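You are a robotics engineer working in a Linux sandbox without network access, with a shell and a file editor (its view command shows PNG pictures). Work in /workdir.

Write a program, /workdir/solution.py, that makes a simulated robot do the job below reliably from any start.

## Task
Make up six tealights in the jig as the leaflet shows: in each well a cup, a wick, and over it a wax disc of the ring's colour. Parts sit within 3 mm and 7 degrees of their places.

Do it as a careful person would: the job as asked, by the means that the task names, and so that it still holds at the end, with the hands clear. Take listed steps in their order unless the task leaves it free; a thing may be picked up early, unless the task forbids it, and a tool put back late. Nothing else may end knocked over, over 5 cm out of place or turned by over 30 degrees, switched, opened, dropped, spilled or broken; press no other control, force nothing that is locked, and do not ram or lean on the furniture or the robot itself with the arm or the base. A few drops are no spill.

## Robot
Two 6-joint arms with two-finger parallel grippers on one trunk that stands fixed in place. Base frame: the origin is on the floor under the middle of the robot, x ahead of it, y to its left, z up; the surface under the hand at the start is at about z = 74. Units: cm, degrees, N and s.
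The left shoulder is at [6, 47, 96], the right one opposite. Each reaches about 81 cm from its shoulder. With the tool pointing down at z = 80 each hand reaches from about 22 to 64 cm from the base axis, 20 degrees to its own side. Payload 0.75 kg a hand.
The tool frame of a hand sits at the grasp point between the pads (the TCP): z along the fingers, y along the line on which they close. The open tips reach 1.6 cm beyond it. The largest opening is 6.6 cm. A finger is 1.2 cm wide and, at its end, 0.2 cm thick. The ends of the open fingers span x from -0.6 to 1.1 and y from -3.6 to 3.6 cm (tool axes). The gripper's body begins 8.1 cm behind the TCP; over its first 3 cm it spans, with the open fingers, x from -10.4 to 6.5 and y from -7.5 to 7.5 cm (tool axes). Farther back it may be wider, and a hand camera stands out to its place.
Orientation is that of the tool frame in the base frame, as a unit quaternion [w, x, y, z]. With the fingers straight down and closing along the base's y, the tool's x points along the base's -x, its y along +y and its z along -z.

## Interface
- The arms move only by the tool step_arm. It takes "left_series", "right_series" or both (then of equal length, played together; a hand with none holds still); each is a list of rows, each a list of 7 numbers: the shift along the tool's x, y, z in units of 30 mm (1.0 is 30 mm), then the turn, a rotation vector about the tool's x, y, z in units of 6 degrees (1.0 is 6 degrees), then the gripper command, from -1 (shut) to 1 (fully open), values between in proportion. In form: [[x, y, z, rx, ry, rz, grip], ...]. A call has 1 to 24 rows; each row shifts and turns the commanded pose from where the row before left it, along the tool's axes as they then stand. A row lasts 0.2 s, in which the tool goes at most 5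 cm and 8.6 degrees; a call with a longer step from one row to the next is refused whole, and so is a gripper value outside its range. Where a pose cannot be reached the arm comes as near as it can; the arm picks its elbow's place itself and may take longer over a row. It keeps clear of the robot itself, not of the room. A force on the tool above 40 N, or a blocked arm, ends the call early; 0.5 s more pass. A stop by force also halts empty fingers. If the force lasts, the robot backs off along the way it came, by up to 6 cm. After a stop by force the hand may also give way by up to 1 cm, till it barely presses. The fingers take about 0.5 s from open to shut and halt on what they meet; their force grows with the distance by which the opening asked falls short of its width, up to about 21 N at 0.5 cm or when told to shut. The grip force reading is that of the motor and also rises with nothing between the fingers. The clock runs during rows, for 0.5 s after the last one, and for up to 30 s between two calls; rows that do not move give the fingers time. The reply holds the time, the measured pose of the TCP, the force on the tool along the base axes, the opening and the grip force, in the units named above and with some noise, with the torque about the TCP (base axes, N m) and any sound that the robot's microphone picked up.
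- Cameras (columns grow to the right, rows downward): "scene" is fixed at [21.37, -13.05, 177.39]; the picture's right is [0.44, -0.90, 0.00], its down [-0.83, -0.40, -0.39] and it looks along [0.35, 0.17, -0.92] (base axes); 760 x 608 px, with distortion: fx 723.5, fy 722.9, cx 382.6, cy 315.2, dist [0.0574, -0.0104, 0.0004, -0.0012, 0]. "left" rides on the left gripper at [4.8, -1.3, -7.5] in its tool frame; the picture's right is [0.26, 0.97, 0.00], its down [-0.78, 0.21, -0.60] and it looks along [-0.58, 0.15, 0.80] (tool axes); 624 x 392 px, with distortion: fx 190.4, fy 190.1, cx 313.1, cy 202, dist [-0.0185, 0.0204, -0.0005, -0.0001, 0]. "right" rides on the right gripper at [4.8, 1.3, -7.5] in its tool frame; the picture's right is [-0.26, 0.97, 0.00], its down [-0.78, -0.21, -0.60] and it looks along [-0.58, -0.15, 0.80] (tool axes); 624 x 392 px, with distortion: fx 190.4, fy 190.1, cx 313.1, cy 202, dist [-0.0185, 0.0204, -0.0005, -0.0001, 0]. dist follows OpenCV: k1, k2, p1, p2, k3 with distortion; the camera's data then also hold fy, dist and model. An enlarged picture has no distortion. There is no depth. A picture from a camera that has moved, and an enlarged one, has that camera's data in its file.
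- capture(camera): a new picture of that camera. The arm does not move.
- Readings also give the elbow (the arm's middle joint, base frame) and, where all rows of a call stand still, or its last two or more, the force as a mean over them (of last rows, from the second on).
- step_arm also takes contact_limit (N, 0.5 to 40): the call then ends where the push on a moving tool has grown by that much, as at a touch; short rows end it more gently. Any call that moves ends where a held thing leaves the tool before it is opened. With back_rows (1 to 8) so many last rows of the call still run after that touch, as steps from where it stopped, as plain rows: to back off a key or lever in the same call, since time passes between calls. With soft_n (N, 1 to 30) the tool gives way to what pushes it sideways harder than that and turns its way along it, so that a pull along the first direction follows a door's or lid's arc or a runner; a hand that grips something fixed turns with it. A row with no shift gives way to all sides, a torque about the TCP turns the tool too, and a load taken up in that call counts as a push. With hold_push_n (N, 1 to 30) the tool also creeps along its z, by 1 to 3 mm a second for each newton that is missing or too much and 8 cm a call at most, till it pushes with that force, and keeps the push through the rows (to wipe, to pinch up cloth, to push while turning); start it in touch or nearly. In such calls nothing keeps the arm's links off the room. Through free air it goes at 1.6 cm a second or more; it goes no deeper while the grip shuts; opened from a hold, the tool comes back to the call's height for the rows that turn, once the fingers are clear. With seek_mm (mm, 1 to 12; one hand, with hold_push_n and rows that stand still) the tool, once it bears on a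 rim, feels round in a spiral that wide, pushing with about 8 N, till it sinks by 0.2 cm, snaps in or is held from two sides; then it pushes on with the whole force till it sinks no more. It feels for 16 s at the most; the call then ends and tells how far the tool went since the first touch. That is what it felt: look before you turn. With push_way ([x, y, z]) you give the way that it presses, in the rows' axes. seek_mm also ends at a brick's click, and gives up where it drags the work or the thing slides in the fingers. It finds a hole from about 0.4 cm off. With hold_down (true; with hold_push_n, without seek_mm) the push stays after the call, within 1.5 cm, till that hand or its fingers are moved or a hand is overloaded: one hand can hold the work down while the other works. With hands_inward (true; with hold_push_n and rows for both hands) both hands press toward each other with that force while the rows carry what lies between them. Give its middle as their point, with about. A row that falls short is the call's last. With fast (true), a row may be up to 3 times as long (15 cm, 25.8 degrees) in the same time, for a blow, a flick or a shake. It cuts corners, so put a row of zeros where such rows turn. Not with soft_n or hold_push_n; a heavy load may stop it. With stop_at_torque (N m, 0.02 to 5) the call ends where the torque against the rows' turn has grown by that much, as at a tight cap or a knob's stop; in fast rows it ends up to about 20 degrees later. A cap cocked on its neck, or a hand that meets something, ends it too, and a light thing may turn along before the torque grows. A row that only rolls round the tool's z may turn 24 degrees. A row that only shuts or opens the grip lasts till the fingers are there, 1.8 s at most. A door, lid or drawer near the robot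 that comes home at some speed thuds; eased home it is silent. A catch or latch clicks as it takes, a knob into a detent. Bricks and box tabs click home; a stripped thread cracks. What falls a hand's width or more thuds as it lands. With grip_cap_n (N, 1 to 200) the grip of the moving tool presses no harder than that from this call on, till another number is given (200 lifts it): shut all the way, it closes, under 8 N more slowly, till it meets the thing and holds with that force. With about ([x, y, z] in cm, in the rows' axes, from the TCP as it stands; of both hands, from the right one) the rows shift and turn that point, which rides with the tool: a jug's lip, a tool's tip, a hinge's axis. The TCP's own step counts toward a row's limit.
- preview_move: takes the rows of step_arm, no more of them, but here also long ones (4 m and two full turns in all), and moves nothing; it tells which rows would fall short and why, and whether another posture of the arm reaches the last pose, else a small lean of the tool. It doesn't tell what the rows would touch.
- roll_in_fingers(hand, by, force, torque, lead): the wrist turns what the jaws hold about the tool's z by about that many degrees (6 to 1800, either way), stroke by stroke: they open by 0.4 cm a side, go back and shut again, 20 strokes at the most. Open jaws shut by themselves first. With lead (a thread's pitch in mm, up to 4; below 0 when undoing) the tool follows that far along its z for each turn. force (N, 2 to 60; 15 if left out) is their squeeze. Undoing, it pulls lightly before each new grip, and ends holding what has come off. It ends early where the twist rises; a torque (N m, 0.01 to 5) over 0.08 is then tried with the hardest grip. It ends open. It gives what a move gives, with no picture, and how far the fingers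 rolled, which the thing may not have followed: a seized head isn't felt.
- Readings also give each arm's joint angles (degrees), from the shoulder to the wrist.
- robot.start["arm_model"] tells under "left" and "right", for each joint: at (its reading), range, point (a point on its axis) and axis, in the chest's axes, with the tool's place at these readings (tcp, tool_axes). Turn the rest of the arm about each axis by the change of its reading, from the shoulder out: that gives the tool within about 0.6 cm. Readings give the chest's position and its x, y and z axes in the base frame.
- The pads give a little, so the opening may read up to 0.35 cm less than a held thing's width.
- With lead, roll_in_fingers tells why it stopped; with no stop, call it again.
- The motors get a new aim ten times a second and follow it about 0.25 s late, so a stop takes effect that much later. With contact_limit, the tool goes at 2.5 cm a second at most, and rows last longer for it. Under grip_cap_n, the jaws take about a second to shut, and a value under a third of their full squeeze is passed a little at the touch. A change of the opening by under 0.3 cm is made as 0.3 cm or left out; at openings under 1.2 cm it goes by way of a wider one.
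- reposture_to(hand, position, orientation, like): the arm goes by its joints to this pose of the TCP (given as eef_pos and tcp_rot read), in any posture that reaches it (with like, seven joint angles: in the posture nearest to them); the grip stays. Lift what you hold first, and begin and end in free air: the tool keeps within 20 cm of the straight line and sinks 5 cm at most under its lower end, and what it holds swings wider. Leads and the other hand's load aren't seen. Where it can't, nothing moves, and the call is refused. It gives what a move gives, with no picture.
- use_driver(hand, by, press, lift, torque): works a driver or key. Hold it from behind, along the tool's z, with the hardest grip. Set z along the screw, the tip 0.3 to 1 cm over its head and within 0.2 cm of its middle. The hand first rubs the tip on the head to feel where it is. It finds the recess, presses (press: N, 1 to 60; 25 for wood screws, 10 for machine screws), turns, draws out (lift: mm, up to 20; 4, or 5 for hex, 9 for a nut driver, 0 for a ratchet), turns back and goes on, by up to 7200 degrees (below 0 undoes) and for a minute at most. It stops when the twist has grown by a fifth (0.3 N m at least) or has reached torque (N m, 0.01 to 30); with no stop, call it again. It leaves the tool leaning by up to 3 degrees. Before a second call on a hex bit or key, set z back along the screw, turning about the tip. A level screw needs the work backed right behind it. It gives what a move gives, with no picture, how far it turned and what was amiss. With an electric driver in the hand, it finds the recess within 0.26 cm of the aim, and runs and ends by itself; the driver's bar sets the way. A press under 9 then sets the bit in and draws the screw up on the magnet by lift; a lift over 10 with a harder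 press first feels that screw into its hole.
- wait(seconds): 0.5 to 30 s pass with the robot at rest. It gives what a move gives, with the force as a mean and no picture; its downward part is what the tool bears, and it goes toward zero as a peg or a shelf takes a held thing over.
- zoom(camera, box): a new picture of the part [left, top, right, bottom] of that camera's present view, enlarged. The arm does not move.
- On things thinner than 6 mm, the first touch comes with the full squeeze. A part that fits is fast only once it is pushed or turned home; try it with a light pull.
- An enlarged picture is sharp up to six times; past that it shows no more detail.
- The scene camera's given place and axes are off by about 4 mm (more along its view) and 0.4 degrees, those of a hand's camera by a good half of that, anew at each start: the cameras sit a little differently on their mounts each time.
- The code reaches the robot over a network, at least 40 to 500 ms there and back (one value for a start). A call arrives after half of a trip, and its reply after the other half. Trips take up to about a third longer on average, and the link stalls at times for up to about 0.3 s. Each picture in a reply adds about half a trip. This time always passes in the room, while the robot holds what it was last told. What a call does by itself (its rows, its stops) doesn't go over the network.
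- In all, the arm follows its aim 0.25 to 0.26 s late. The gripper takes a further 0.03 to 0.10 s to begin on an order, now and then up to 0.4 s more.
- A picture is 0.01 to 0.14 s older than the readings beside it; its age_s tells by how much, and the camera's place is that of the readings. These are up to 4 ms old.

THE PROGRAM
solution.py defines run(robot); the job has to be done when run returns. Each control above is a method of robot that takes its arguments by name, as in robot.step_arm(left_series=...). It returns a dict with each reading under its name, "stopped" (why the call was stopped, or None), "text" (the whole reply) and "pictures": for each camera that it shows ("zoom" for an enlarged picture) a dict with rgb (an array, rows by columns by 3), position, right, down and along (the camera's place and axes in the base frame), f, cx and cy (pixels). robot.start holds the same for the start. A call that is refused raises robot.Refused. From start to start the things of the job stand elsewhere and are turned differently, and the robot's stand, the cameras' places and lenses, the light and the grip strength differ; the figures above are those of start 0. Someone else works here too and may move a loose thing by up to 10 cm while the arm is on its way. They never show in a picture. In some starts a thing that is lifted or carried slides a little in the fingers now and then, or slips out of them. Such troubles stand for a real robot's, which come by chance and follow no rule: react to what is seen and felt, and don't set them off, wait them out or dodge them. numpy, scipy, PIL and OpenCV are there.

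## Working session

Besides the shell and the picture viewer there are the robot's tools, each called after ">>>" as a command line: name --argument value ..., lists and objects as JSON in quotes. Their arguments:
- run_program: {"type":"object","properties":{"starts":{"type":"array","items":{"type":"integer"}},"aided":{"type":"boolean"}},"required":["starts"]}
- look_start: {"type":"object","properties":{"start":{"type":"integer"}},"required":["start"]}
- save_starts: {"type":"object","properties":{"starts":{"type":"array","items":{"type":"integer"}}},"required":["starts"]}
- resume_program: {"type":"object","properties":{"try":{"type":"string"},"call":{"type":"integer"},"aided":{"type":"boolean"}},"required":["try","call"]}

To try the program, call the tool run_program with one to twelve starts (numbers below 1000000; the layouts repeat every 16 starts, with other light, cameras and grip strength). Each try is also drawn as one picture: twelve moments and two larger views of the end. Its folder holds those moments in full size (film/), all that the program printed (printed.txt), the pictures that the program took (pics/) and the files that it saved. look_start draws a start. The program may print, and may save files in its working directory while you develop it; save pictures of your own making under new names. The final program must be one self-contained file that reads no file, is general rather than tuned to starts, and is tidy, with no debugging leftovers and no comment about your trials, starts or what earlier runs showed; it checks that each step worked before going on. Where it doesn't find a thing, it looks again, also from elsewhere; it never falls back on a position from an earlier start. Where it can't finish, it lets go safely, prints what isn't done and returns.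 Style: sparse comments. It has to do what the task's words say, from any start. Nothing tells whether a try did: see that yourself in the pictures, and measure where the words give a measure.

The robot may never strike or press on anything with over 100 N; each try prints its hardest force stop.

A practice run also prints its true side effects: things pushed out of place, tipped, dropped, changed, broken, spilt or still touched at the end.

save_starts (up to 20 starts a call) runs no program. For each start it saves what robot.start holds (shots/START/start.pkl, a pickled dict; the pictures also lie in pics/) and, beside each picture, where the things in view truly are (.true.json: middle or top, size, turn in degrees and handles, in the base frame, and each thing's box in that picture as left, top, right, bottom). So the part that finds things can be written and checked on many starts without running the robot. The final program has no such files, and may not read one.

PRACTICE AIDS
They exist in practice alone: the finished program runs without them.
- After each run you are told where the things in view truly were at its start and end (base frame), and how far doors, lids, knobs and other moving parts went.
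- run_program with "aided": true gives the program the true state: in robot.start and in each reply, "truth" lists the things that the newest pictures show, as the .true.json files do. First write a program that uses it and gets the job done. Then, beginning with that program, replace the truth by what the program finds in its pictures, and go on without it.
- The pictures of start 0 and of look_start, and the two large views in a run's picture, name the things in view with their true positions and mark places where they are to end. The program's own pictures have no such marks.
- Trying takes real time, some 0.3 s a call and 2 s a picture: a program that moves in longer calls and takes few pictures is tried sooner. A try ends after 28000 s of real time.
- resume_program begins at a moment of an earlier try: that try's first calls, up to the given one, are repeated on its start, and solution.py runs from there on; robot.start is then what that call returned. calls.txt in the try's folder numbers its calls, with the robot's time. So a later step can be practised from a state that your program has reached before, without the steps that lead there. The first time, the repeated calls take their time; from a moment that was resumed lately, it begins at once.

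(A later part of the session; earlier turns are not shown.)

View /tmp/a.png

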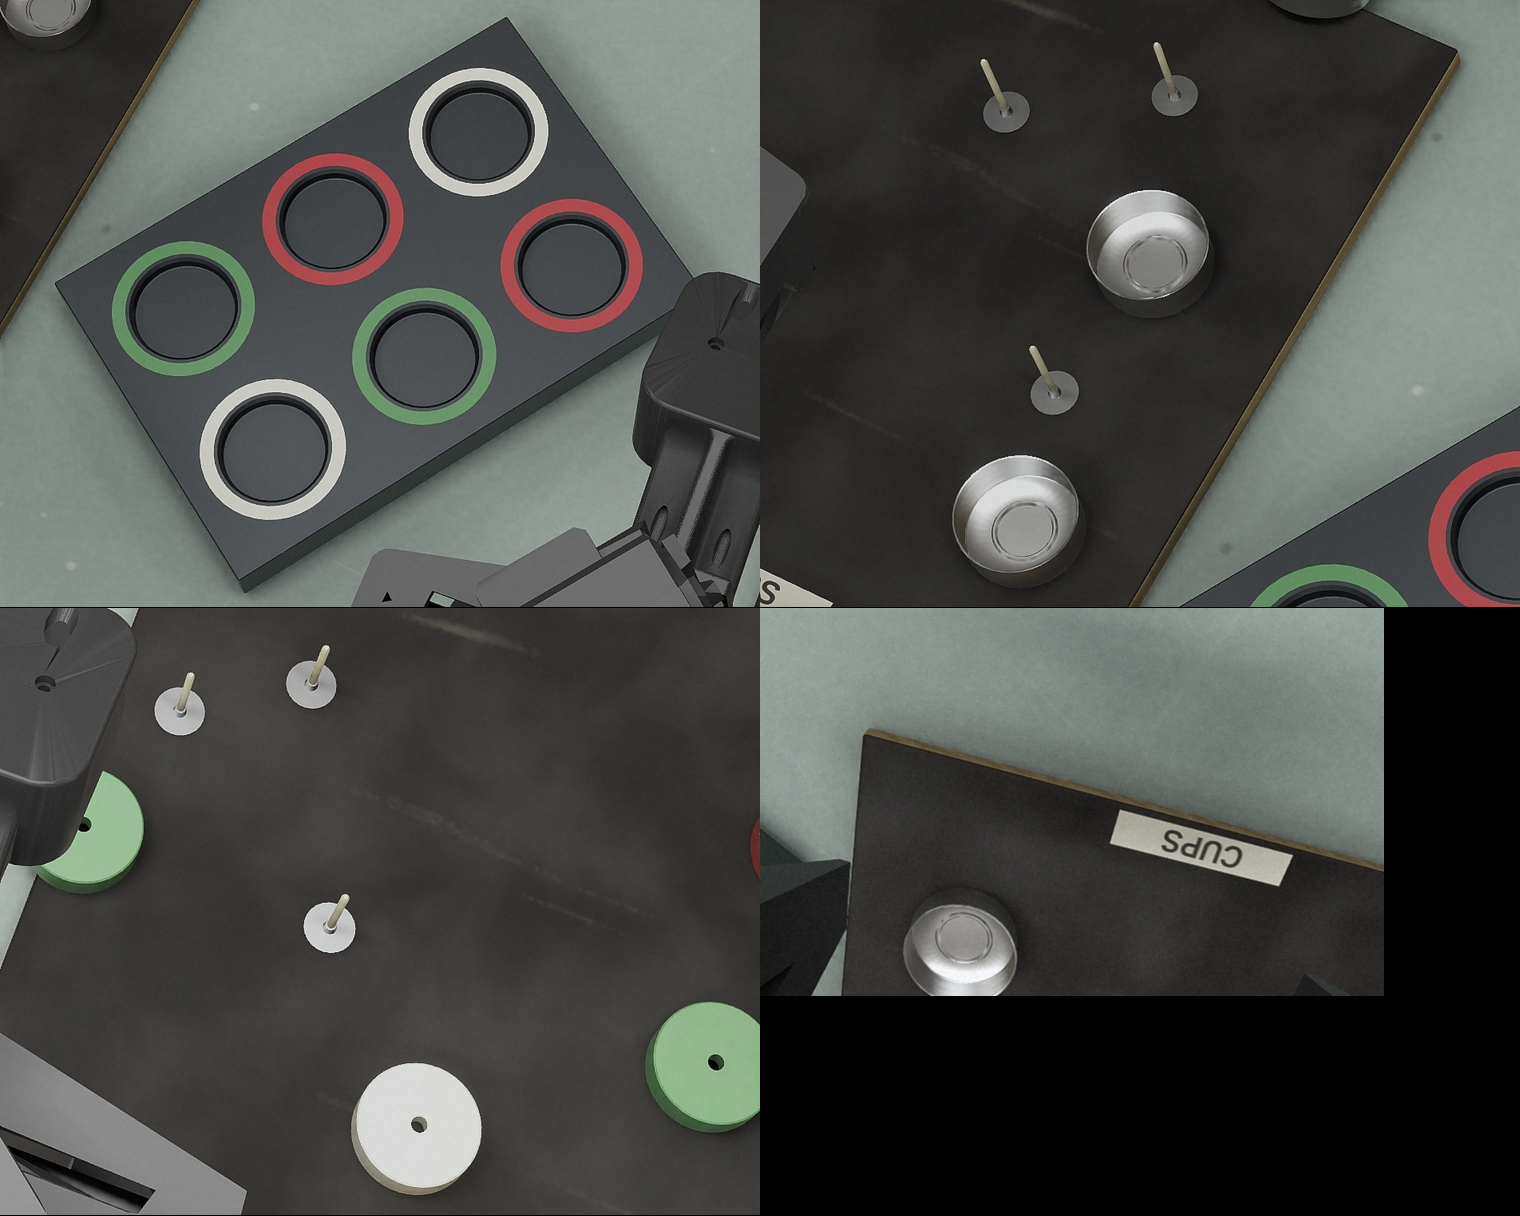

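View /workdir/runs/002_start0/film.png

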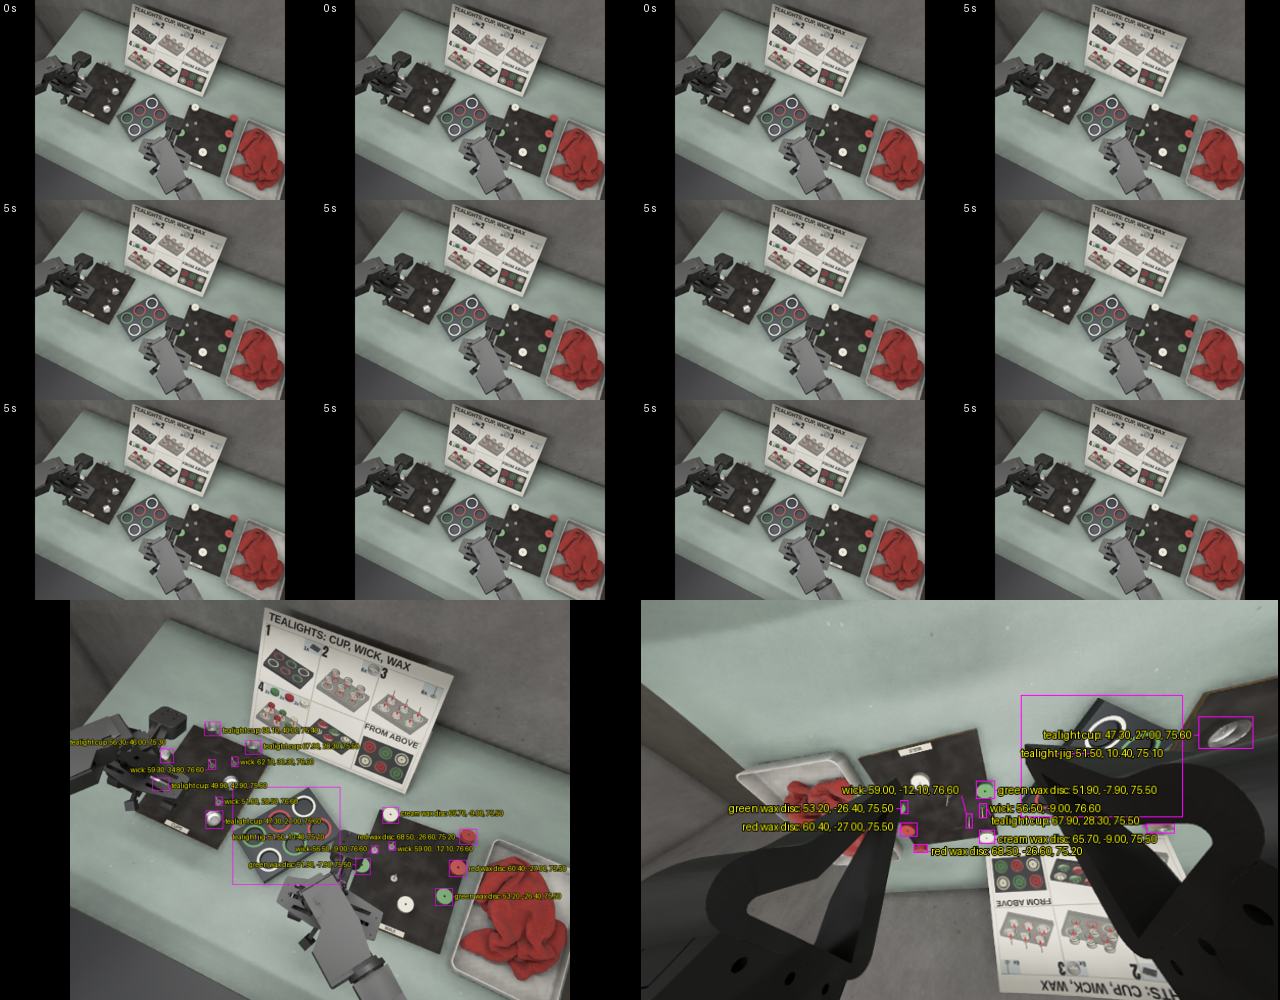

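```bash
mkdir -p /workdir/dev && cd /workdir && cat > dev/kin.py <<'E'
import numpy as np, pickle, time
from scipy.spatial.transform import Rotation as Rot

def rotv(v):
    return Rot.from_rotvec(v).as_matrix()

def logr(R):
    return Rot.from_matrix(R).as_rotvec()

def quat(q):
    return Rot.from_quat([q[1], q[2], q[3], q[0]]).as_matrix()

J6 = [0, 1, 3, 4, 5, 6]

class Chain:
    def __init__(self, m, chest):
        self.q0 = np.radians(m['at'])[J6]
        self.pt = np.array(m['point'])[J6] + chest
        ax = np.array(m['axis'])[J6]
        self.ax = ax / np.linalg.norm(ax, axis=1)[:, None]
        self.lim = np.radians(m['range'])[J6]
        self.p0 = np.array(m['tcp']) + chest
        self.R0 = Rot.from_matrix(np.array(m['tool_axes']).T).as_matrix()

    def fk(self, q, jac=False):
        R, t = np.eye(3), np.zeros(3)
        A, P = [], []
        for a, p, d in zip(self.ax, self.pt, q - self.q0):
            A.append(R @ a); P.append(R @ p + t)
            Ri = rotv(a * d)
            t = t + R @ (p - Ri @ p)
            R = R @ Ri
        p, Rt = R @ self.p0 + t, R @ self.R0
        if not jac:
            return p, Rt
        A, P = np.array(A), np.array(P)
        return p, Rt, np.vstack([np.cross(A, p - P).T, A.T])

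    def ik(self, p, R, q):
        q = np.array(q, float)
        for _ in range(60):
            pc, Rc, J = self.fk(q, True)
            e = np.r_[p - pc, 20 * logr(R @ Rc.T)]
            if np.abs(e).max() < 1e-4:
                break
            J[3:] *= 20
            d = np.linalg.solve(J.T @ J + 0.05 * np.eye(6), J.T @ e)
            q += d * min(1, 0.3 / np.abs(d).max())
        return q, np.linalg.norm(e)

def tool_rot(az, tilt=0.0, roll=0.0):
    a, t = np.radians([az, tilt])
    R0 = np.diag([-1.0, 1.0, -1.0])
    return rotv([0, 0, a]) @ rotv([0, -t, 0]) @ R0 @ rotv([0, 0, np.radians(roll)])

def rows_to(p0, R0, p1, R1, g, step=2.0, turn=6.0, n=None):
    rv = logr(R0.T @ R1)
    n = n or max(1, int(np.ceil(max(np.linalg.norm(p1 - p0) / step, np.degrees(np.linalg.norm(rv)) / turn))))
    rows = []
    for i in range(n):
        R = R0 @ rotv(rv * i / n)
        rows.append([*map(float, R.T @ (p1 - p0) / n / 3), *map(float, np.degrees(rv) / n / 6), g])
    return rows
E
cat > dev/e1.py <<'E'
def run(robot):
    log=[]
    s=robot.start
    ch=Chain(s['arm_model']['left'],np.array([0,0,96.]))
    st={'p':np.array(s['left_eef_pos']),'R':quat(s['left_tcp_rot']),'q':ch.q0.copy()}
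    def rec(tag,r):
        log.append((tag,st['p'].copy(),st['R'].copy(),st['q'].copy(),{k:v for k,v in r.items() if k not in('pictures',)}))
    def go(p,R,tag,extra=0):
        rows=rows_to(st['p'],st['R'],np.array(p,float),R,1)+[[0,0,0,0,0,0,1]]*extra
        r=robot.step_arm(left_series=rows)
        st['p'],st['R']=np.array(p,float),R
        st['q']=ch.ik(st['p'],R,st['q'])[0]
        rec(tag,r); return r
    def goq(q,tag,extra=0):
        p,R=ch.fk(q); return go(p,R,tag,extra)
    go([36,6,86],tool_rot(-54),'start')
    for i in range(6): rec('wait',robot.wait(seconds=0.5))
    for i in range(4): go(st['p'],st['R'],'zero')
    q0=st['q'].copy()
    for j in range(6):
        for d in [1]*8+[-1]*16+[1]*8:
            q=st['q'].copy(); q[j]+=np.radians(0.25 if j<3 else 0.5)*d
            goq(q,'j%d'%j)
    for i in range(6): rec('wait',robot.wait(seconds=1))
    pickle.dump((log,s['arm_model']),open('log.pkl','wb'))
E
cat dev/kin.py dev/e1.py > solution.py
```

```text
(no output)
```

>>> run_program --starts '[0,1]'

```text
start 0: the program ran to its end; ended at 178 s after 209 calls; force stops 0; side effects: none; picture: runs/003_start0/film.png
truly, at the start (base frame, cm): tealight jig middle [51.5, 10.4, 75.1], turned 149.0 degrees; tealight cup middle [49.9, 42.9, 75.6], turned -16.0 degrees; wick middle [51.6, 28.5, 76.6], turned 142.0 degrees; cream wax disc middle [65.7, -9.0, 75.5], turned -43.0 degrees; tealight cup middle [68.1, 40.0, 75.4], turned 56.0 degrees; wick middle [59.3, 34.8, 76.6], turned -136.0 degrees; red wax disc middle [68.5, -26.6, 75.2], turned -125.0 degrees; tealight cup middle [47.3, 27.0, 75.6], turned 90.0 degrees; wick middle [62.1, 30.3, 76.6], turned 153.0 degrees; green wax disc middle [53.2, -26.4, 75.5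], turned 153.0 degrees; tealight cup middle [56.3, 46.0, 75.3], turned -52.0 degrees; wick middle [59.0, -12.1, 76.6], turned 144.0 degrees; red wax disc middle [60.4, -27.0, 75.5], turned 160.0 degrees; tealight cup middle [67.9, 28.3, 75.5], turned 71.0 degrees; wick middle [56.5, -9.0, 76.6], turned -58.0 degrees; green wax disc middle [51.9, -7.9, 75.5], turned 34.0 degrees
truly, at the end (base frame, cm): tealight jig middle [51.5, 10.4, 75.1], turned 149.0 degrees; tealight cup middle [49.9, 42.9, 75.6], turned -16.0 degrees; wick middle [51.6, 28.5, 76.6], turned 142.0 degrees; cream wax disc middle [65.7, -9.0, 75.5], turned -43.0 degrees; tealight cup middle [68.1, 40.0, 75.4], turned 56.0 degrees; wick middle [59.3, 34.8, 76.6], turned -136.0 degrees; red wax disc middle [68.5, -26.6, 75.2], turned -125.0 degrees; tealight cup middle [47.3, 27.0, 75.6], turned 90.0 degrees; wick middle [62.1, 30.3, 76.6], turned 153.0 degrees; green wax disc middle [53.2, -26.4, 75.5], turned 153.0 degrees; tealight cup middle [56.3, 46.0, 75.3], turned -52.0 degrees; wick middle [59.0, -12.1, 76.6], turned 144.0 degrees; red wax disc middle [60.4, -27.0, 75.5], turned 160.0 degrees; tealight cup middle [67.9, 28.3, 75.5], turned 71.0 degrees; wick middle [56.5, -9.0, 76.6], turned -58.0 degrees; green wax disc middle [51.9, -7.9, 75.5], turned 34.0 degrees

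start 1: the program ran to its end; ended at 227 s after 209 calls; force stops 0; side effects: none; picture: runs/003_start1/film.png
truly, at the start (base frame, cm): tealight jig middle [53.5, 3.0, 75.1], turned -90.0 degrees; tealight cup middle [48.4, 41.4, 75.3], turned -42.0 degrees; wick middle [68.5, 18.9, 75.7], turned 135.0 degrees; cream wax disc middle [66.9, -20.2, 75.5], turned -146.0 degrees; tealight cup middle [40.5, 17.5, 75.3], turned 85.0 degrees; wick middle [49.0, 21.9, 76.6], turned -37.0 degrees; red wax disc middle [55.4, -11.3, 75.3], turned 118.0 degrees; tealight cup middle [58.7, 41.4, 75.3], turned 176.0 degrees; wick middle [61.7, 36.2, 76.6], turned -13.0 degrees; green wax disc middle [54.5, -30.0, 75.5], turned -90.0 degrees; tealight cup middle [67.3, 39.4, 75.6], turned -118.0 degrees; wick middle [49.6, -13.9, 76.6], turned 137.0 degrees; red wax disc middle [41.4, -11.5, 75.2], turned -23.0 degrees; tealight cup middle [55.6, 35.5, 75.6], turned 101.0 degrees; wick middle [57.3, -23.1, 76.6], turned 32.0 degrees; green wax disc middle [67.5, -10.6, 75.1], turned -51.0 degrees
truly, at the end (base frame, cm): tealight jig middle [53.5, 3.0, 75.1], turned -90.0 degrees; tealight cup middle [48.4, 41.4, 75.3], turned -42.0 degrees; wick middle [68.5, 18.9, 75.7], turned 135.0 degrees; cream wax disc middle [66.9, -20.2, 75.5], turned -146.0 degrees; tealight cup middle [40.5, 17.5, 75.3], turned 85.0 degrees; wick middle [49.0, 21.9, 76.6], turned -37.0 degrees; red wax disc middle [55.4, -11.3, 75.3], turned 118.0 degrees; tealight cup middle [58.7, 41.4, 75.3], turned 176.0 degrees; wick middle [61.7, 36.2, 76.6], turned -13.0 degrees; green wax disc middle [54.5, -30.0, 75.5], turned -90.0 degrees; tealight cup middle [67.3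, 39.4, 75.6], turned -118.0 degrees; wick middle [49.6, -13.9, 76.6], turned 137.0 degrees; red wax disc middle [41.4, -11.5, 75.2], turned -23.0 degrees; tealight cup middle [55.6, 35.5, 75.6], turned 101.0 degrees; wick middle [57.3, -23.1, 76.6], turned 32.0 degrees; green wax disc middle [67.5, -10.6, 75.1], turned -51.0 degrees
```

```bash
cd /workdir; python3 -c "import matplotlib; print(matplotlib.__version__)"; cat > /tmp/an1.py <<'E'
import sys; sys.path.insert(0,'dev')
from kin import *
import cv2
np.set_printoptions(precision=2,suppress=True,linewidth=200)
log,am=pickle.load(open('runs/003_start0/log.pkl','rb'))
ch=Chain(am['left'],np.array([0,0,96.]))
for i,(tag,p,R,q,r) in enumerate(log):
    qm=np.radians(r['left_joint angles'])[J6]
    pm=np.array(r['left_eef_pos']); Rm=quat(r['left_tcp_rot'])
    qi=ch.ik(pm,Rm,qm)[0]
    if i<11 or i>200 or (i<107 and i%2==0): print(tag,r['t'],'dp',pm-p,'q-cmd',np.degrees(qi-q),'qi',np.degrees(qi)[:3],'fkerr %.2f'%np.linalg.norm(ch.fk(qm)[0]-pm))
for j in range(3,6):
    print(j,np.array([np.degrees(np.radians(r['left_joint angles'])[J6]-q)[j] for tag,p,R,q,r in log if tag=='j%d'%j]))
E
python3 /tmp/an1.py
```

```text
start 3.4 dp [0.15 0.39 0.2 ] q-cmd [-0.26 -0.38  0.28 -0.38  0.41  0.39] qi [53.55 36.35 74.07] fkerr 0.06
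wait 4.5 dp [0.19 0.34 0.18] q-cmd [-0.26 -0.24  0.06 -0.38  0.48  0.28] qi [53.55 36.49 73.85] fkerr 0.07
wait 5.6 dp [0.19 0.31 0.19] q-cmd [-0.22 -0.27  0.1  -0.44  0.38  0.34] qi [53.59 36.46 73.89] fkerr 0.06
wait 6.7 dp [0.2  0.29 0.2 ] q-cmd [-0.25 -0.27  0.08 -0.33  0.35  0.22] qi [53.55 36.46 73.87] fkerr 0.02
wait 7.8 dp [0.19 0.27 0.23] q-cmd [-0.23 -0.27  0.02 -0.33  0.41  0.24] qi [53.57 36.46 73.81] fkerr 0.04
wait 8.8 dp [0.19 0.25 0.23] q-cmd [-0.22 -0.24 -0.04 -0.33  0.43  0.25] qi [53.59 36.49 73.75] fkerr 0.02
wait 9.9 dp [0.2  0.24 0.23] q-cmd [-0.22 -0.21 -0.09 -0.33  0.45  0.25] qi [53.58 36.52 73.7 ] fkerr 0.02
zero 10.7 dp [0.2  0.23 0.23] q-cmd [-0.21 -0.19 -0.12 -0.33  0.47  0.25] qi [53.59 36.53 73.67] fkerr 0.02
zero 11.5 dp [0.2  0.22 0.23] q-cmd [-0.21 -0.18 -0.15 -0.33  0.48  0.26] qi [53.6  36.55 73.64] fkerr 0.08
zero 12.3 dp [0.21 0.23 0.21] q-cmd [-0.22 -0.17 -0.12 -0.33  0.45  0.25] qi [53.58 36.56 73.67] fkerr 0.02
zero 13.1 dp [0.21 0.23 0.21] q-cmd [-0.22 -0.17 -0.12 -0.33  0.45  0.25] qi [53.58 36.56 73.67] fkerr 0.02
j0 14.7 dp [0.32 0.25 0.23] q-cmd [-0.28 -0.13 -0.24 -0.49  0.47  0.14] qi [54.03 36.6  73.55] fkerr 0.05
j0 16.2 dp [0.29 0.21 0.19] q-cmd [-0.22 -0.07 -0.26 -0.49  0.44  0.18] qi [54.59 36.66 73.53] fkerr 0.08
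j0 17.9 dp [0.3  0.21 0.19] q-cmd [-0.3  -0.03 -0.33 -0.32  0.52  0.03] qi [55.01 36.7  73.46] fkerr 0.04
j0 19.7 dp [0.19 0.08 0.15] q-cmd [-0.05  0.04 -0.38 -0.49  0.45  0.07] qi [55.76 36.77 73.41] fkerr 0.02
j0 21.2 dp [0.06 0.   0.14] q-cmd [ 0.08  0.01 -0.3  -0.38  0.35  0.02] qi [55.39 36.73 73.49] fkerr 0.03
j0 22.9 dp [-0.06 -0.02  0.12] q-cmd [ 0.21 -0.08 -0.1  -0.38  0.24  0.06] qi [55.02 36.64 73.69] fkerr 0.02
j0 24.6 dp [-0.09 -0.06  0.1 ] q-cmd [ 0.3  -0.01 -0.19 -0.49  0.3   0.2 ] qi [54.61 36.72 73.6 ] fkerr 0.03
j0 26.2 dp [ 0.01 -0.    0.09] q-cmd [ 0.13 -0.02 -0.15 -0.38  0.22  0.16] qi [53.94 36.71 73.64] fkerr 0.06
j0 27.8 dp [0.   0.01 0.11] q-cmd [ 0.11  0.02 -0.26 -0.33  0.39  0.14] qi [53.42 36.74 73.53] fkerr 0.02
j0 29.4 dp [-0.09 -0.1   0.07] q-cmd [ 0.33  0.07 -0.26 -0.49  0.3   0.17] qi [53.14 36.79 73.53] fkerr 0.09
j0 31.0 dp [-0.02  0.01  0.1 ] q-cmd [ 0.18  0.02 -0.24 -0.44  0.42  0.  ] qi [52.48 36.75 73.55] fkerr 0.04
j0 32.6 dp [-0.01  0.02  0.08] q-cmd [ 0.16  0.04 -0.23 -0.44  0.39  0.21] qi [51.97 36.76 73.56] fkerr 0.01
j0 34.3 dp [0.19 0.18 0.1 ] q-cmd [-0.17 -0.03 -0.16 -0.33  0.33  0.13] qi [52.14 36.7  73.63] fkerr 0.04
j0 35.9 dp [0.14 0.12 0.1 ] q-cmd [-0.    0.08 -0.35 -0.55  0.52  0.21] qi [52.8  36.8  73.44] fkerr 0.05
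j0 37.5 dp [0.26 0.16 0.05] q-cmd [-0.2   0.24 -0.54 -0.38  0.6   0.2 ] qi [53.1  36.97 73.25] fkerr 0.08
j0 39.0 dp [0.24 0.18 0.07] q-cmd [-0.24  0.12 -0.36 -0.27  0.5   0.11] qi [53.57 36.85 73.43] fkerr 0.04
j1 40.6 dp [ 0.33 -0.02  0.45] q-cmd [-0.15 -0.22 -0.52 -0.38  0.3   0.24] qi [53.66 37.   73.27] fkerr 0.04
j1 42.2 dp [0.29 0.07 0.42] q-cmd [-0.17 -0.22 -0.45 -0.38  0.49  0.11] qi [53.64 37.5  73.34] fkerr 0.03
j1 43.8 dp [0.3  0.03 0.38] q-cmd [-0.18 -0.22 -0.38 -0.32  0.28  0.19] qi [53.62 38.01 73.41] fkerr 0.07
j1 45.4 dp [0.22 0.07 0.16] q-cmd [-0.14 -0.02 -0.29 -0.32  0.26  0.23] qi [53.67 38.71 73.5 ] fkerr 0.06
j1 47.1 dp [ 0.2   0.15 -0.28] q-cmd [-0.13  0.56 -0.44 -0.43  0.38  0.28] qi [53.67 38.79 73.35] fkerr 0.05
j1 48.9 dp [ 0.11  0.28 -0.67] q-cmd [-0.15  0.97 -0.37 -0.37  0.5   0.24] qi [53.66 38.7  73.42] fkerr 0.04
j1 50.5 dp [ 0.07  0.29 -1.11] q-cmd [-0.1   1.53 -0.49 -0.43  0.47  0.31] qi [53.71 38.75 73.3 ] fkerr 0.05
j1 52.1 dp [ 0.03  0.33 -1.52] q-cmd [-0.07  1.99 -0.49 -0.48  0.4   0.36] qi [53.74 38.71 73.3 ] fkerr 0.04
j1 53.6 dp [ 0.01  0.34 -1.62] q-cmd [-0.08  2.07 -0.42 -0.43  0.34  0.23] qi [53.73 38.29 73.37] fkerr 0.06
j1 55.2 dp [ 0.01  0.34 -1.69] q-cmd [-0.1   2.14 -0.43 -0.38  0.37  0.29] qi [53.71 37.87 73.36] fkerr 0.05
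j1 56.8 dp [-0.    0.38 -1.81] q-cmd [-0.07  2.34 -0.54 -0.49  0.57  0.36] qi [53.74 37.56 73.25] fkerr 0.06
j1 58.4 dp [ 0.01  0.28 -1.55] q-cmd [-0.03  2.   -0.47 -0.44  0.42  0.37] qi [53.77 36.73 73.32] fkerr 0.04
j1 60.0 dp [ 0.05  0.24 -1.18] q-cmd [-0.06  1.41 -0.14 -0.38  0.03  0.33] qi [53.75 36.63 73.65] fkerr 0.07
j1 61.5 dp [ 0.08  0.18 -0.73] q-cmd [-0.06  0.87 -0.1  -0.38  0.02  0.33] qi [53.75 36.6  73.69] fkerr 0.06
j1 63.1 dp [ 0.13  0.1  -0.28] q-cmd [ 0.02  0.37 -0.09 -0.55 -0.03  0.46] qi [53.82 36.6  73.7 ] fkerr 0.06
j1 64.7 dp [0.15 0.01 0.16] q-cmd [ 0.06 -0.13 -0.09 -0.55 -0.03  0.51] qi [53.87 36.59 73.7 ] fkerr 0.06
j2 66.3 dp [ 0.26 -0.14  0.37] q-cmd [ 0.04 -0.03 -0.7  -0.49  0.34  0.1 ] qi [53.84 36.69 73.59] fkerr 0.08
j2 67.9 dp [ 0.27 -0.14  0.33] q-cmd [ 0.01 -0.08 -0.52 -0.44  0.07  0.06] qi [53.82 36.64 74.27] fkerr 0.04
j2 69.4 dp [ 0.26 -0.14  0.42] q-cmd [ 0.02  0.01 -0.89 -0.43  0.61  0.02] qi [53.83 36.73 74.4 ] fkerr 0.06
j2 71.0 dp [ 0.27 -0.14  0.38] q-cmd [ 0.01  0.05 -0.89 -0.43  0.58  0.01] qi [53.82 36.78 74.9 ] fkerr 0.08
j2 72.6 dp [0.07 0.13 0.1 ] q-cmd [-0.03  0.1  -0.39 -0.32  0.74  0.08] qi [53.78 36.83 74.9 ] fkerr 0.04
j2 74.2 dp [0.05 0.17 0.04] q-cmd [ 0.03  0.03 -0.12 -0.48  0.47  0.09] qi [53.83 36.75 74.67] fkerr 0.05
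j2 76.0 dp [0.06 0.15 0.03] q-cmd [ 0.02  0.05 -0.16 -0.49  0.48  0.09] qi [53.83 36.78 74.13] fkerr 0.02
j2 77.6 dp [0.06 0.19 0.01] q-cmd [ 0.02  0.12 -0.23 -0.54  0.63  0.1 ] qi [53.83 36.84 73.56] fkerr 0.05
j2 79.2 dp [ 0.04  0.19 -0.11] q-cmd [ 0.03  0.17 -0.08 -0.55  0.42  0.12] qi [53.84 36.89 73.21] fkerr 0.04
j2 80.8 dp [0.04 0.2  0.05] q-cmd [ 0.04  0.04 -0.16 -0.55  0.62  0.22] qi [53.84 36.76 72.63] fkerr 0.06
j2 82.4 dp [ 0.02  0.16 -0.09] q-cmd [ 0.1   0.1  -0.01 -0.61  0.29  0.3 ] qi [53.9  36.82 72.28] fkerr 0.07
j2 84.0 dp [-0.02  0.13 -0.11] q-cmd [ 0.05  0.09  0.06 -0.34  0.22  0.16] qi [53.86 36.81 71.85] fkerr 0.04
j2 85.6 dp [ 0.14 -0.1   0.11] q-cmd [ 0.06  0.17 -0.53 -0.34  0.22  0.17] qi [53.87 36.89 71.76] fkerr 0.06
j2 87.3 dp [ 0.22 -0.03  0.15] q-cmd [ 0.05  0.13 -0.52 -0.61  0.27  0.25] qi [53.85 36.85 72.27] fkerr 0.02
j2 88.9 dp [ 0.2  -0.04  0.1 ] q-cmd [ 0.04  0.22 -0.6  -0.55  0.38  0.23] qi [53.85 36.94 72.69] fkerr 0.04
j2 90.5 dp [ 0.17 -0.07  0.11] q-cmd [ 0.05  0.2  -0.58 -0.44  0.33  0.2 ] qi [53.86 36.92 73.21] fkerr 0.05
j5 167.4 dp [ 0.08  0.05 -0.36] q-cmd [ 0.02  0.56 -0.29 -0.33  0.13 -0.04] qi [53.82 37.29 73.5 ] fkerr 0.04
j5 168.2 dp [ 0.12  0.06 -0.37] q-cmd [-0.01  0.53 -0.21 -0.38 -0.01 -0.13] qi [53.8  37.26 73.58] fkerr 0.07
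wait 169.8 dp [ 0.12  0.06 -0.38] q-cmd [-0.01  0.54 -0.2  -0.38 -0.03 -0.13] qi [53.8  37.27 73.59] fkerr 0.04
wait 171.6 dp [ 0.11  0.07 -0.39] q-cmd [-0.01  0.52 -0.15 -0.38 -0.07 -0.13] qi [53.8  37.25 73.64] fkerr 0.05
wait 173.2 dp [ 0.11  0.07 -0.4 ] q-cmd [-0.01  0.53 -0.14 -0.38 -0.08 -0.13] qi [53.8  37.25 73.65] fkerr 0.04
wait 174.8 dp [ 0.11  0.07 -0.41] q-cmd [-0.01  0.54 -0.13 -0.38 -0.09 -0.13] qi [53.8  37.26 73.66] fkerr 0.04
wait 176.3 dp [ 0.11  0.07 -0.41] q-cmd [-0.01  0.54 -0.13 -0.38 -0.09 -0.13] qi [53.8  37.26 73.66] fkerr 0.04
wait 177.9 dp [ 0.11  0.08 -0.39] q-cmd [-0.01  0.5  -0.12 -0.38 -0.08 -0.13] qi [53.79 37.23 73.67] fkerr 0.09
3 [-0.5 -0.8 -0.7 -0.6 -0.5 -0.7 -0.8 -0.8 -0.4 -0.2 -0.5 -0.1 -0.1 -0.4 -0.2 -0.4 -0.1 -0.3 -0.2 -0.  -0.3 -0.1 -0.4 -0.1 -0.6 -0.4 -0.8 -0.6 -0.5 -0.9 -0.7 -0.5]
4 [-0.23 -0.03  0.17  0.57  0.37  0.17  0.27  0.47  0.37  0.77  0.67  0.67  0.67  0.37  0.87  0.77  0.67  0.57  0.27 -0.03  0.47  0.67  0.87  0.47  0.17 -0.13  0.07 -0.23 -0.03  0.27 -0.13  0.07]
5 [ 0.03 -0.27  0.23 -0.17 -0.16 -0.06 -0.06 -0.06  0.44  0.74  0.74  0.23  0.53  0.43  0.73  0.63  0.73  0.33  0.73  0.63  0.33  0.53  0.73  0.63  0.13 -0.27  0.23  0.23 -0.17  0.23 -0.07 -0.07]Traceback (most recent call last):
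  File "<string>", line 1, in <module>
    import matplotlib; print(matplotlib.__version__)
    ^^^^^^^^^^^^^^^^^
ModuleNotFoundError: No module named 'matplotlib'
```

```bash
cd /workdir; cat > dev/plot.py <<'E'
import numpy as np, cv2
COL=[(200,60,0),(0,0,220),(0,150,0),(150,0,150),(0,150,200),(80,80,80)]
def panel(series,title='',w=500,h=300,lines=True):
    im=np.full((h,w,3),255,np.uint8)
    X=np.concatenate([np.asarray(s[0],float) for s in series]);Y=np.concatenate([np.asarray(s[1],float) for s in series])
    x0,x1,y0,y1=X.min(),X.max()+1e-9,Y.min(),Y.max()+1e-9
    f=lambda x,y:(int(45+(x-x0)/(x1-x0)*(w-55)),int(h-20-(y-y0)/(y1-y0)*(h-40)))
    for v in np.linspace(y0,y1,5):
        cv2.line(im,f(x0,v),f(x1,v),(225,225,225)); cv2.putText(im,'%.2f'%v,(0,f(x0,v)[1]+4),0,0.38,(0,0,0))
    for v in np.linspace(x0,x1,5):
        cv2.line(im,f(v,y0),f(v,y1),(225,225,225)); cv2.putText(im,'%.2f'%v,(f(v,y0)[0]-25,h-5),0,0.38,(0,0,0))
    for k,s in enumerate(series):
        P=[f(x,y) for x,y in zip(s[0],s[1])]
        for i,p in enumerate(P):
            cv2.circle(im,p,2,COL[k%6],-1)
            if i and lines: cv2.line(im,P[i-1],p,COL[k%6],1,cv2.LINE_AA)
    cv2.putText(im,title,(50,13),0,0.45,(0,0,0))
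    return im
def grid(ims,n,path=None):
    h=max(i.shape[0] for i in ims);w=max(i.shape[1] for i in ims)
    ims=[cv2.copyMakeBorder(i,0,h-i.shape[0],0,w-i.shape[1],0) for i in ims]
    while len(ims)%n: ims.append(np.zeros_like(ims[0]))
    g=np.vstack([np.hstack(ims[i:i+n]) for i in range(0,len(ims),n)])
    if path: cv2.imwrite(path,g)
    return g
E
python3 - <<'E'
s=open('/workdir/dev/e1.py').read()
s=s[:s.index("    for i in range(6): rec('wait',robot.wait(seconds=0.5))")]+'''
    for j in range(5):
        step=[0.04,0.05,0.08,0.1,0.1][j]
        for d in [1]*30+[-1]*30:
            q=st['q'].copy(); q[j]+=np.radians(step)*d*(3 if j==1 and d<0 else 1)
            goq(q,'j%d'%j)
    pickle.dump((log,s['arm_model']),open('log.pkl','wb'))
'''
open('/workdir/dev/e2.py','w').write(s)
E
cat dev/kin.py dev/e2.py > solution.py
```

```text
(no output)
```

>>> run_program --starts '[0]'

```text
start 0: the program ran to its end; ended at 244 s after 301 calls; force stops 0; side effects: none; picture: runs/004_start0/film.png
truly, at the start (base frame, cm): tealight jig middle [51.5, 10.4, 75.1], turned 149.0 degrees; tealight cup middle [49.9, 42.9, 75.6], turned -16.0 degrees; wick middle [51.6, 28.5, 76.6], turned 142.0 degrees; cream wax disc middle [65.7, -9.0, 75.5], turned -43.0 degrees; tealight cup middle [68.1, 40.0, 75.4], turned 56.0 degrees; wick middle [59.3, 34.8, 76.6], turned -136.0 degrees; red wax disc middle [68.5, -26.6, 75.2], turned -125.0 degrees; tealight cup middle [47.3, 27.0, 75.6], turned 90.0 degrees; wick middle [62.1, 30.3, 76.6], turned 153.0 degrees; green wax disc middle [53.2, -26.4, 75.5], turned 153.0 degrees; tealight cup middle [56.3, 46.0, 75.3], turned -52.0 degrees; wick middle [59.0, -12.1, 76.6], turned 144.0 degrees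; red wax disc middle [60.4, -27.0, 75.5], turned 160.0 degrees; tealight cup middle [67.9, 28.3, 75.5], turned 71.0 degrees; wick middle [56.5, -9.0, 76.6], turned -58.0 degrees; green wax disc middle [51.9, -7.9, 75.5], turned 34.0 degrees
truly, at the end (base frame, cm): tealight jig middle [51.5, 10.4, 75.1], turned 149.0 degrees; tealight cup middle [49.9, 42.9, 75.6], turned -16.0 degrees; wick middle [51.6, 28.5, 76.6], turned 142.0 degrees; cream wax disc middle [65.7, -9.0, 75.5], turned -43.0 degrees; tealight cup middle [68.1, 40.0, 75.4], turned 56.0 degrees; wick middle [59.3, 34.8, 76.6], turned -136.0 degrees; red wax disc middle [68.5, -26.6, 75.2], turned -125.0 degrees; tealight cup middle [47.3, 27.0, 75.6], turned 90.0 degrees; wick middle [62.1, 30.3, 76.6], turned 153.0 degrees; green wax disc middle [53.2, -26.4, 75.5], turned 153.0 degrees; tealight cup middle [56.3, 46.0, 75.3], turned -52.0 degrees; wick middle [59.0, -12.1, 76.6], turned 144.0 degrees; red wax disc middle [60.4, -27.0, 75.5], turned 160.0 degrees; tealight cup middle [67.9, 28.3, 75.5], turned 71.0 degrees; wick middle [56.5, -9.0, 76.6], turned -58.0 degrees; green wax disc middle [51.9, -7.9, 75.5], turned 34.0 degrees
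```

```bash
cd /workdir; cat > /tmp/an2.py <<'E'
import sys; sys.path.insert(0,'dev')
from kin import *
from plot import *
log,am=pickle.load(open('runs/004_start0/log.pkl','rb'))
ch=Chain(am['left'],np.array([0,0,96.]))
ims=[]
for j in range(5):
    L=[l for l in log if l[0]=='j%d'%j]
    J=ch.fk(L[0][3],True)[2]; u=J[:3,j]/np.linalg.norm(J[:3,j])
    c=np.array([l[1] for l in L]); m=np.array([l[4]['left_eef_pos'] for l in L])
    a=np.radians(-54); B=np.array([[np.cos(a),np.sin(a),0],[-np.sin(a),np.cos(a),0],[0,0,1]])
    n=np.arange(len(L))
    ims.append(panel([(n,(c-c[0])@u*10),(n,(m-c[0])@u*10)],'j%d cmd, meas mm'%j))
    ims.append(panel([(n,((m-c)@B.T)[:,k]*10) for k in range(3)],'err rad(b) tan(r) z(g)'))
    ims.append(panel([(n,[l[4]['left_joint angles'][J6[k]]-L[0][4]['left_joint angles'][J6[k]] for l in L]) for k in range(6)],'joints'))
grid(ims,3,'/tmp/a.png')
E
python3 /tmp/an2.py
```

```text
(no output)
```

View /tmp/a.png

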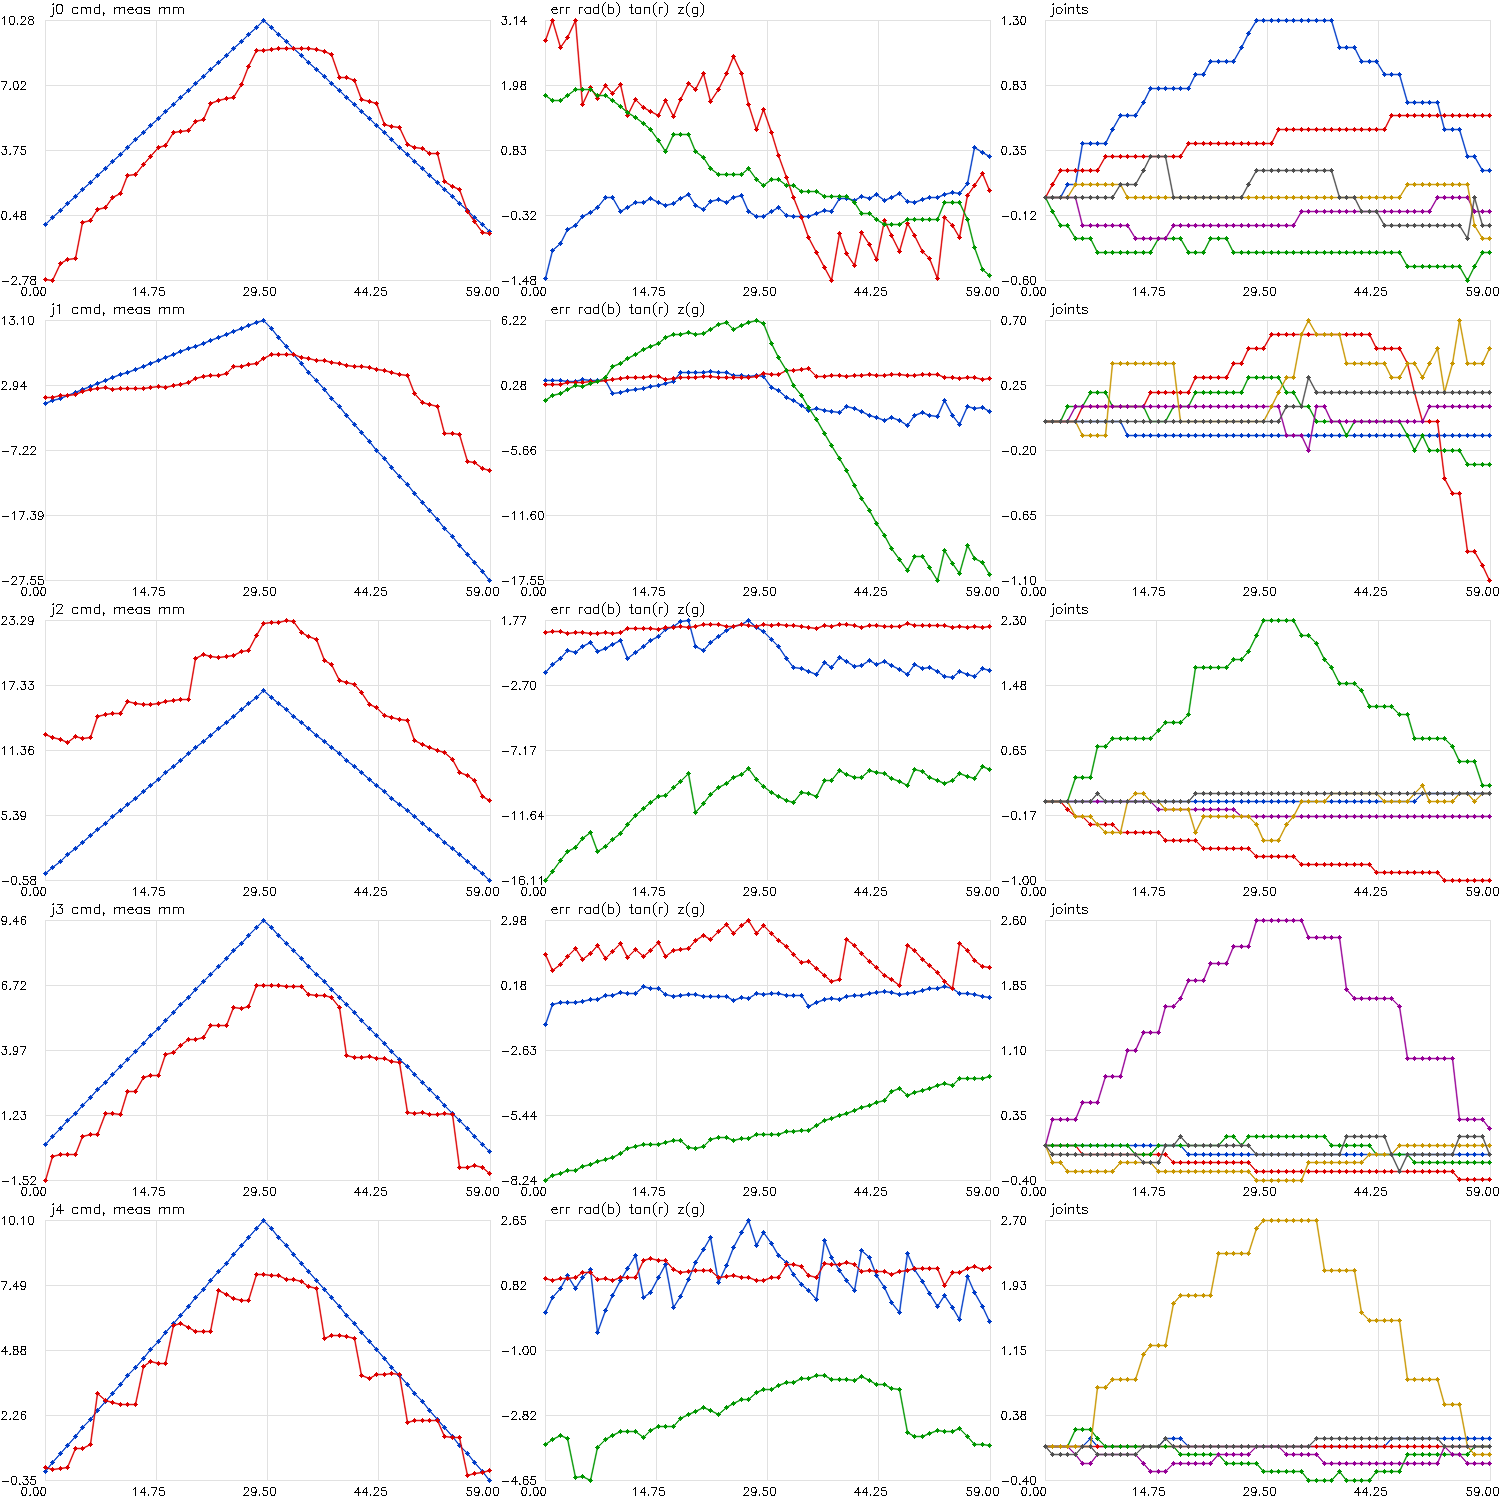

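```bash
cd /workdir; cat > dev/e3.py <<'E'
def run(robot):
    log=[]
    s=robot.start
    ch=Chain(s['arm_model']['left'],np.array([0,0,96.]))
    st={'p':np.array(s['left_eef_pos']),'R':quat(s['left_tcp_rot']),'q':ch.q0.copy(),'g':1}
    def go(p,R,g=None,**kw):
        if g is not None: st['g']=g
        rows=rows_to(st['p'],st['R'],np.array(p,float),R,st['g'])+[[0,0,0,0,0,0,st['g']]]*2
        for i in range(0,len(rows),24): r=robot.step_arm(left_series=rows[i:i+24],**kw)
        st['p'],st['R']=np.array(p,float),R
        st['r']=r
        return r
    def pic(tag,box=None,cam='left'):
        r=robot.zoom(camera=cam,box=box) if box else robot.capture(camera=cam)
        log.append((tag,list(r['pictures'].values())[0],{k:v for k,v in st['r'].items() if k!='pictures'},st['p'],st['R']))
    robot.step_arm(right_series=[[0,-1,0,0,0,0,1]]*10)
    full=[156,98,468,294]
    for p,az,t,ro in [([48,14,90],-40,5,0),([48,14,86],-40,5,0),([48,14,82],-40,5,0),([48,14,82.5],-40,5,0),([48,14.4,82.5],-40,5,0),([48,14,82.5],-40,5,0),([48.4,13.6,82.5],-40,5,0),([48,14,82.5],-40,5,0),([48,14,86],-40,5,0),([48,14,86],-40,5,30),([48,14,86],-40,5,-30),([48,14,86],-40,5,-90),([48,14,86],-40,5,90),([48,14,86],-40,20,0),([48,14,84],-40,35,0),([50,12,86],0,20,0),([50,12,86],-70,20,0),([44,16,86],-40,0,0),([46,14,95],-40,0,0)]:
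        go(p,tool_rot(az,t,ro)); pic('jig',[60,0,564,316])
    go([47.3,27,84],tool_rot(-26,0)); pic('cup',full)
    go([47.3,27,80],tool_rot(-26,0)); pic('cup',full); pic('cup',[235,120,391,218])
    go([51.6,28.5,81],tool_rot(-26,0),g=-0.4); pic('wick',full); pic('wick',[235,120,391,218])
    go([36,20,84],tool_rot(-40,0))
    for g in [1,0.5,0.1,-0.5,-1]:
        go(st['p'],st['R'],g=g);go(st['p'],st['R'],g=g); pic('fing',[186,100,440,260]); print(g,st['r']['left_width'])
    pic('fing',[261,140,365,205])
    pic('scene',[150,250,400,450],'scene')
    go([40,22,84],tool_rot(-45,0)); go([40,20,76.8],tool_rot(-45,0)); pic('push'); 
    r=go([48,13,76.8],tool_rot(-45,0)); print(r['text']); pic('push');pic('scene',[150,250,400,450],'scene')
    go([44,17,77],tool_rot(-45,0)); go([44,17,90],tool_rot(-45,0))
    pickle.dump((log,s['arm_model']),open('log.pkl','wb'))
E
cat dev/kin.py dev/e3.py > solution.py
```

```text
(no output)
```

>>> run_program --starts '[0]'

```text
start 0: the program ran to its end; ended at 84 s after 74 calls; force stops 1, the hardest at 40 N; side effects: none; picture: runs/005_start0/film.png
truly, at the start (base frame, cm): tealight jig middle [51.5, 10.4, 75.1], turned 149.0 degrees; tealight cup middle [49.9, 42.9, 75.6], turned -16.0 degrees; wick middle [51.6, 28.5, 76.6], turned 142.0 degrees; cream wax disc middle [65.7, -9.0, 75.5], turned -43.0 degrees; tealight cup middle [68.1, 40.0, 75.4], turned 56.0 degrees; wick middle [59.3, 34.8, 76.6], turned -136.0 degrees; red wax disc middle [68.5, -26.6, 75.2], turned -125.0 degrees; tealight cup middle [47.3, 27.0, 75.6], turned 90.0 degrees; wick middle [62.1, 30.3, 76.6], turned 153.0 degrees; green wax disc middle [53.2, -26.4, 75.5], turned 153.0 degrees; tealight cup middle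 [56.3, 46.0, 75.3], turned -52.0 degrees; wick middle [59.0, -12.1, 76.6], turned 144.0 degrees; red wax disc middle [60.4, -27.0, 75.5], turned 160.0 degrees; tealight cup middle [67.9, 28.3, 75.5], turned 71.0 degrees; wick middle [56.5, -9.0, 76.6], turned -58.0 degrees; green wax disc middle [51.9, -7.9, 75.5], turned 34.0 degrees
truly, at the end (base frame, cm): tealight jig middle [52.0, 10.0, 75.1], turned 149.0 degrees; tealight cup middle [49.9, 42.9, 75.6], turned -16.0 degrees; wick middle [51.6, 28.5, 76.6], turned 142.0 degrees; cream wax disc middle [65.7, -9.0, 75.5], turned -43.0 degrees; tealight cup middle [68.1, 40.0, 75.4], turned 56.0 degrees; wick middle [59.3, 34.8, 76.6], turned -136.0 degrees; red wax disc middle [68.5, -26.6, 75.2], turned -125.0 degrees; tealight cup middle [47.3, 27.0, 75.6], turned 90.0 degrees; wick middle [62.1, 30.3, 76.6], turned 153.0 degrees; green wax disc middle [53.2, -26.4, 75.5], turned 153.0 degrees; tealight cup middle [56.3, 46.0, 75.3], turned -52.0 degrees; wick middle [59.0, -12.1, 76.6], turned 144.0 degrees; red wax disc middle [60.4, -27.0, 75.5], turned 160.0 degrees; tealight cup middle [67.9, 28.3, 75.5], turned 71.0 degrees; wick middle [56.5, -9.0, 76.6], turned -58.0 degrees; green wax disc middle [51.9, -7.9, 75.5], turned 34.0 degrees
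1 6.61
0.5 5.0
0.1 3.6
-0.5 1.71
-1 0.0
t: 79.3
left_eef_pos: [43.68, 16.8, 77.08]
left_tcp_rot: [-0.019, 0.379, 0.925, 0.005]
left_ft_force: [4.0, -4.0, -0.3]
left_torque: [0.06, 0.11, 0.03]
left_width: 0.0
left_grasp_force: 0.0
left_joint angles: [38.7, 42.0, 0.0, 83.0, 0.1, 57.2, -6.0]
left_elbow: [25.1, 31.7, 114.3]
right_eef_pos: [34.33, -38.63, 99.24]
right_tcp_rot: [-0.008, 0.0, 1.0, 0.003]
right_ft_force: [3.2, 1.0, 1.7]
right_torque: [-0.07, 0.19, 0.02]
right_width: 6.61
right_grasp_force: 0.1
right_joint angles: [16.0, -9.9, 0.0, 114.1, 0.7, 76.5, 15.9]
right_elbow: [6.71, -46.81, 126.6]
left joints allow a turn about the tool's z of: [170.0, -180.0]
chest position: [0.01, -0.01, 95.98]
chest axes: [[1.0, 0.0, 0.0], [0.0, 1.0, 0.0], [0.0, 0.0, 1.0]]
stops so far: 1, the hardest at 40 N
stopped in row 6 (left hand): the force on the tool passed its limit at 40 N (the readings are from after the stop); the commanded pose is now the measured one
```

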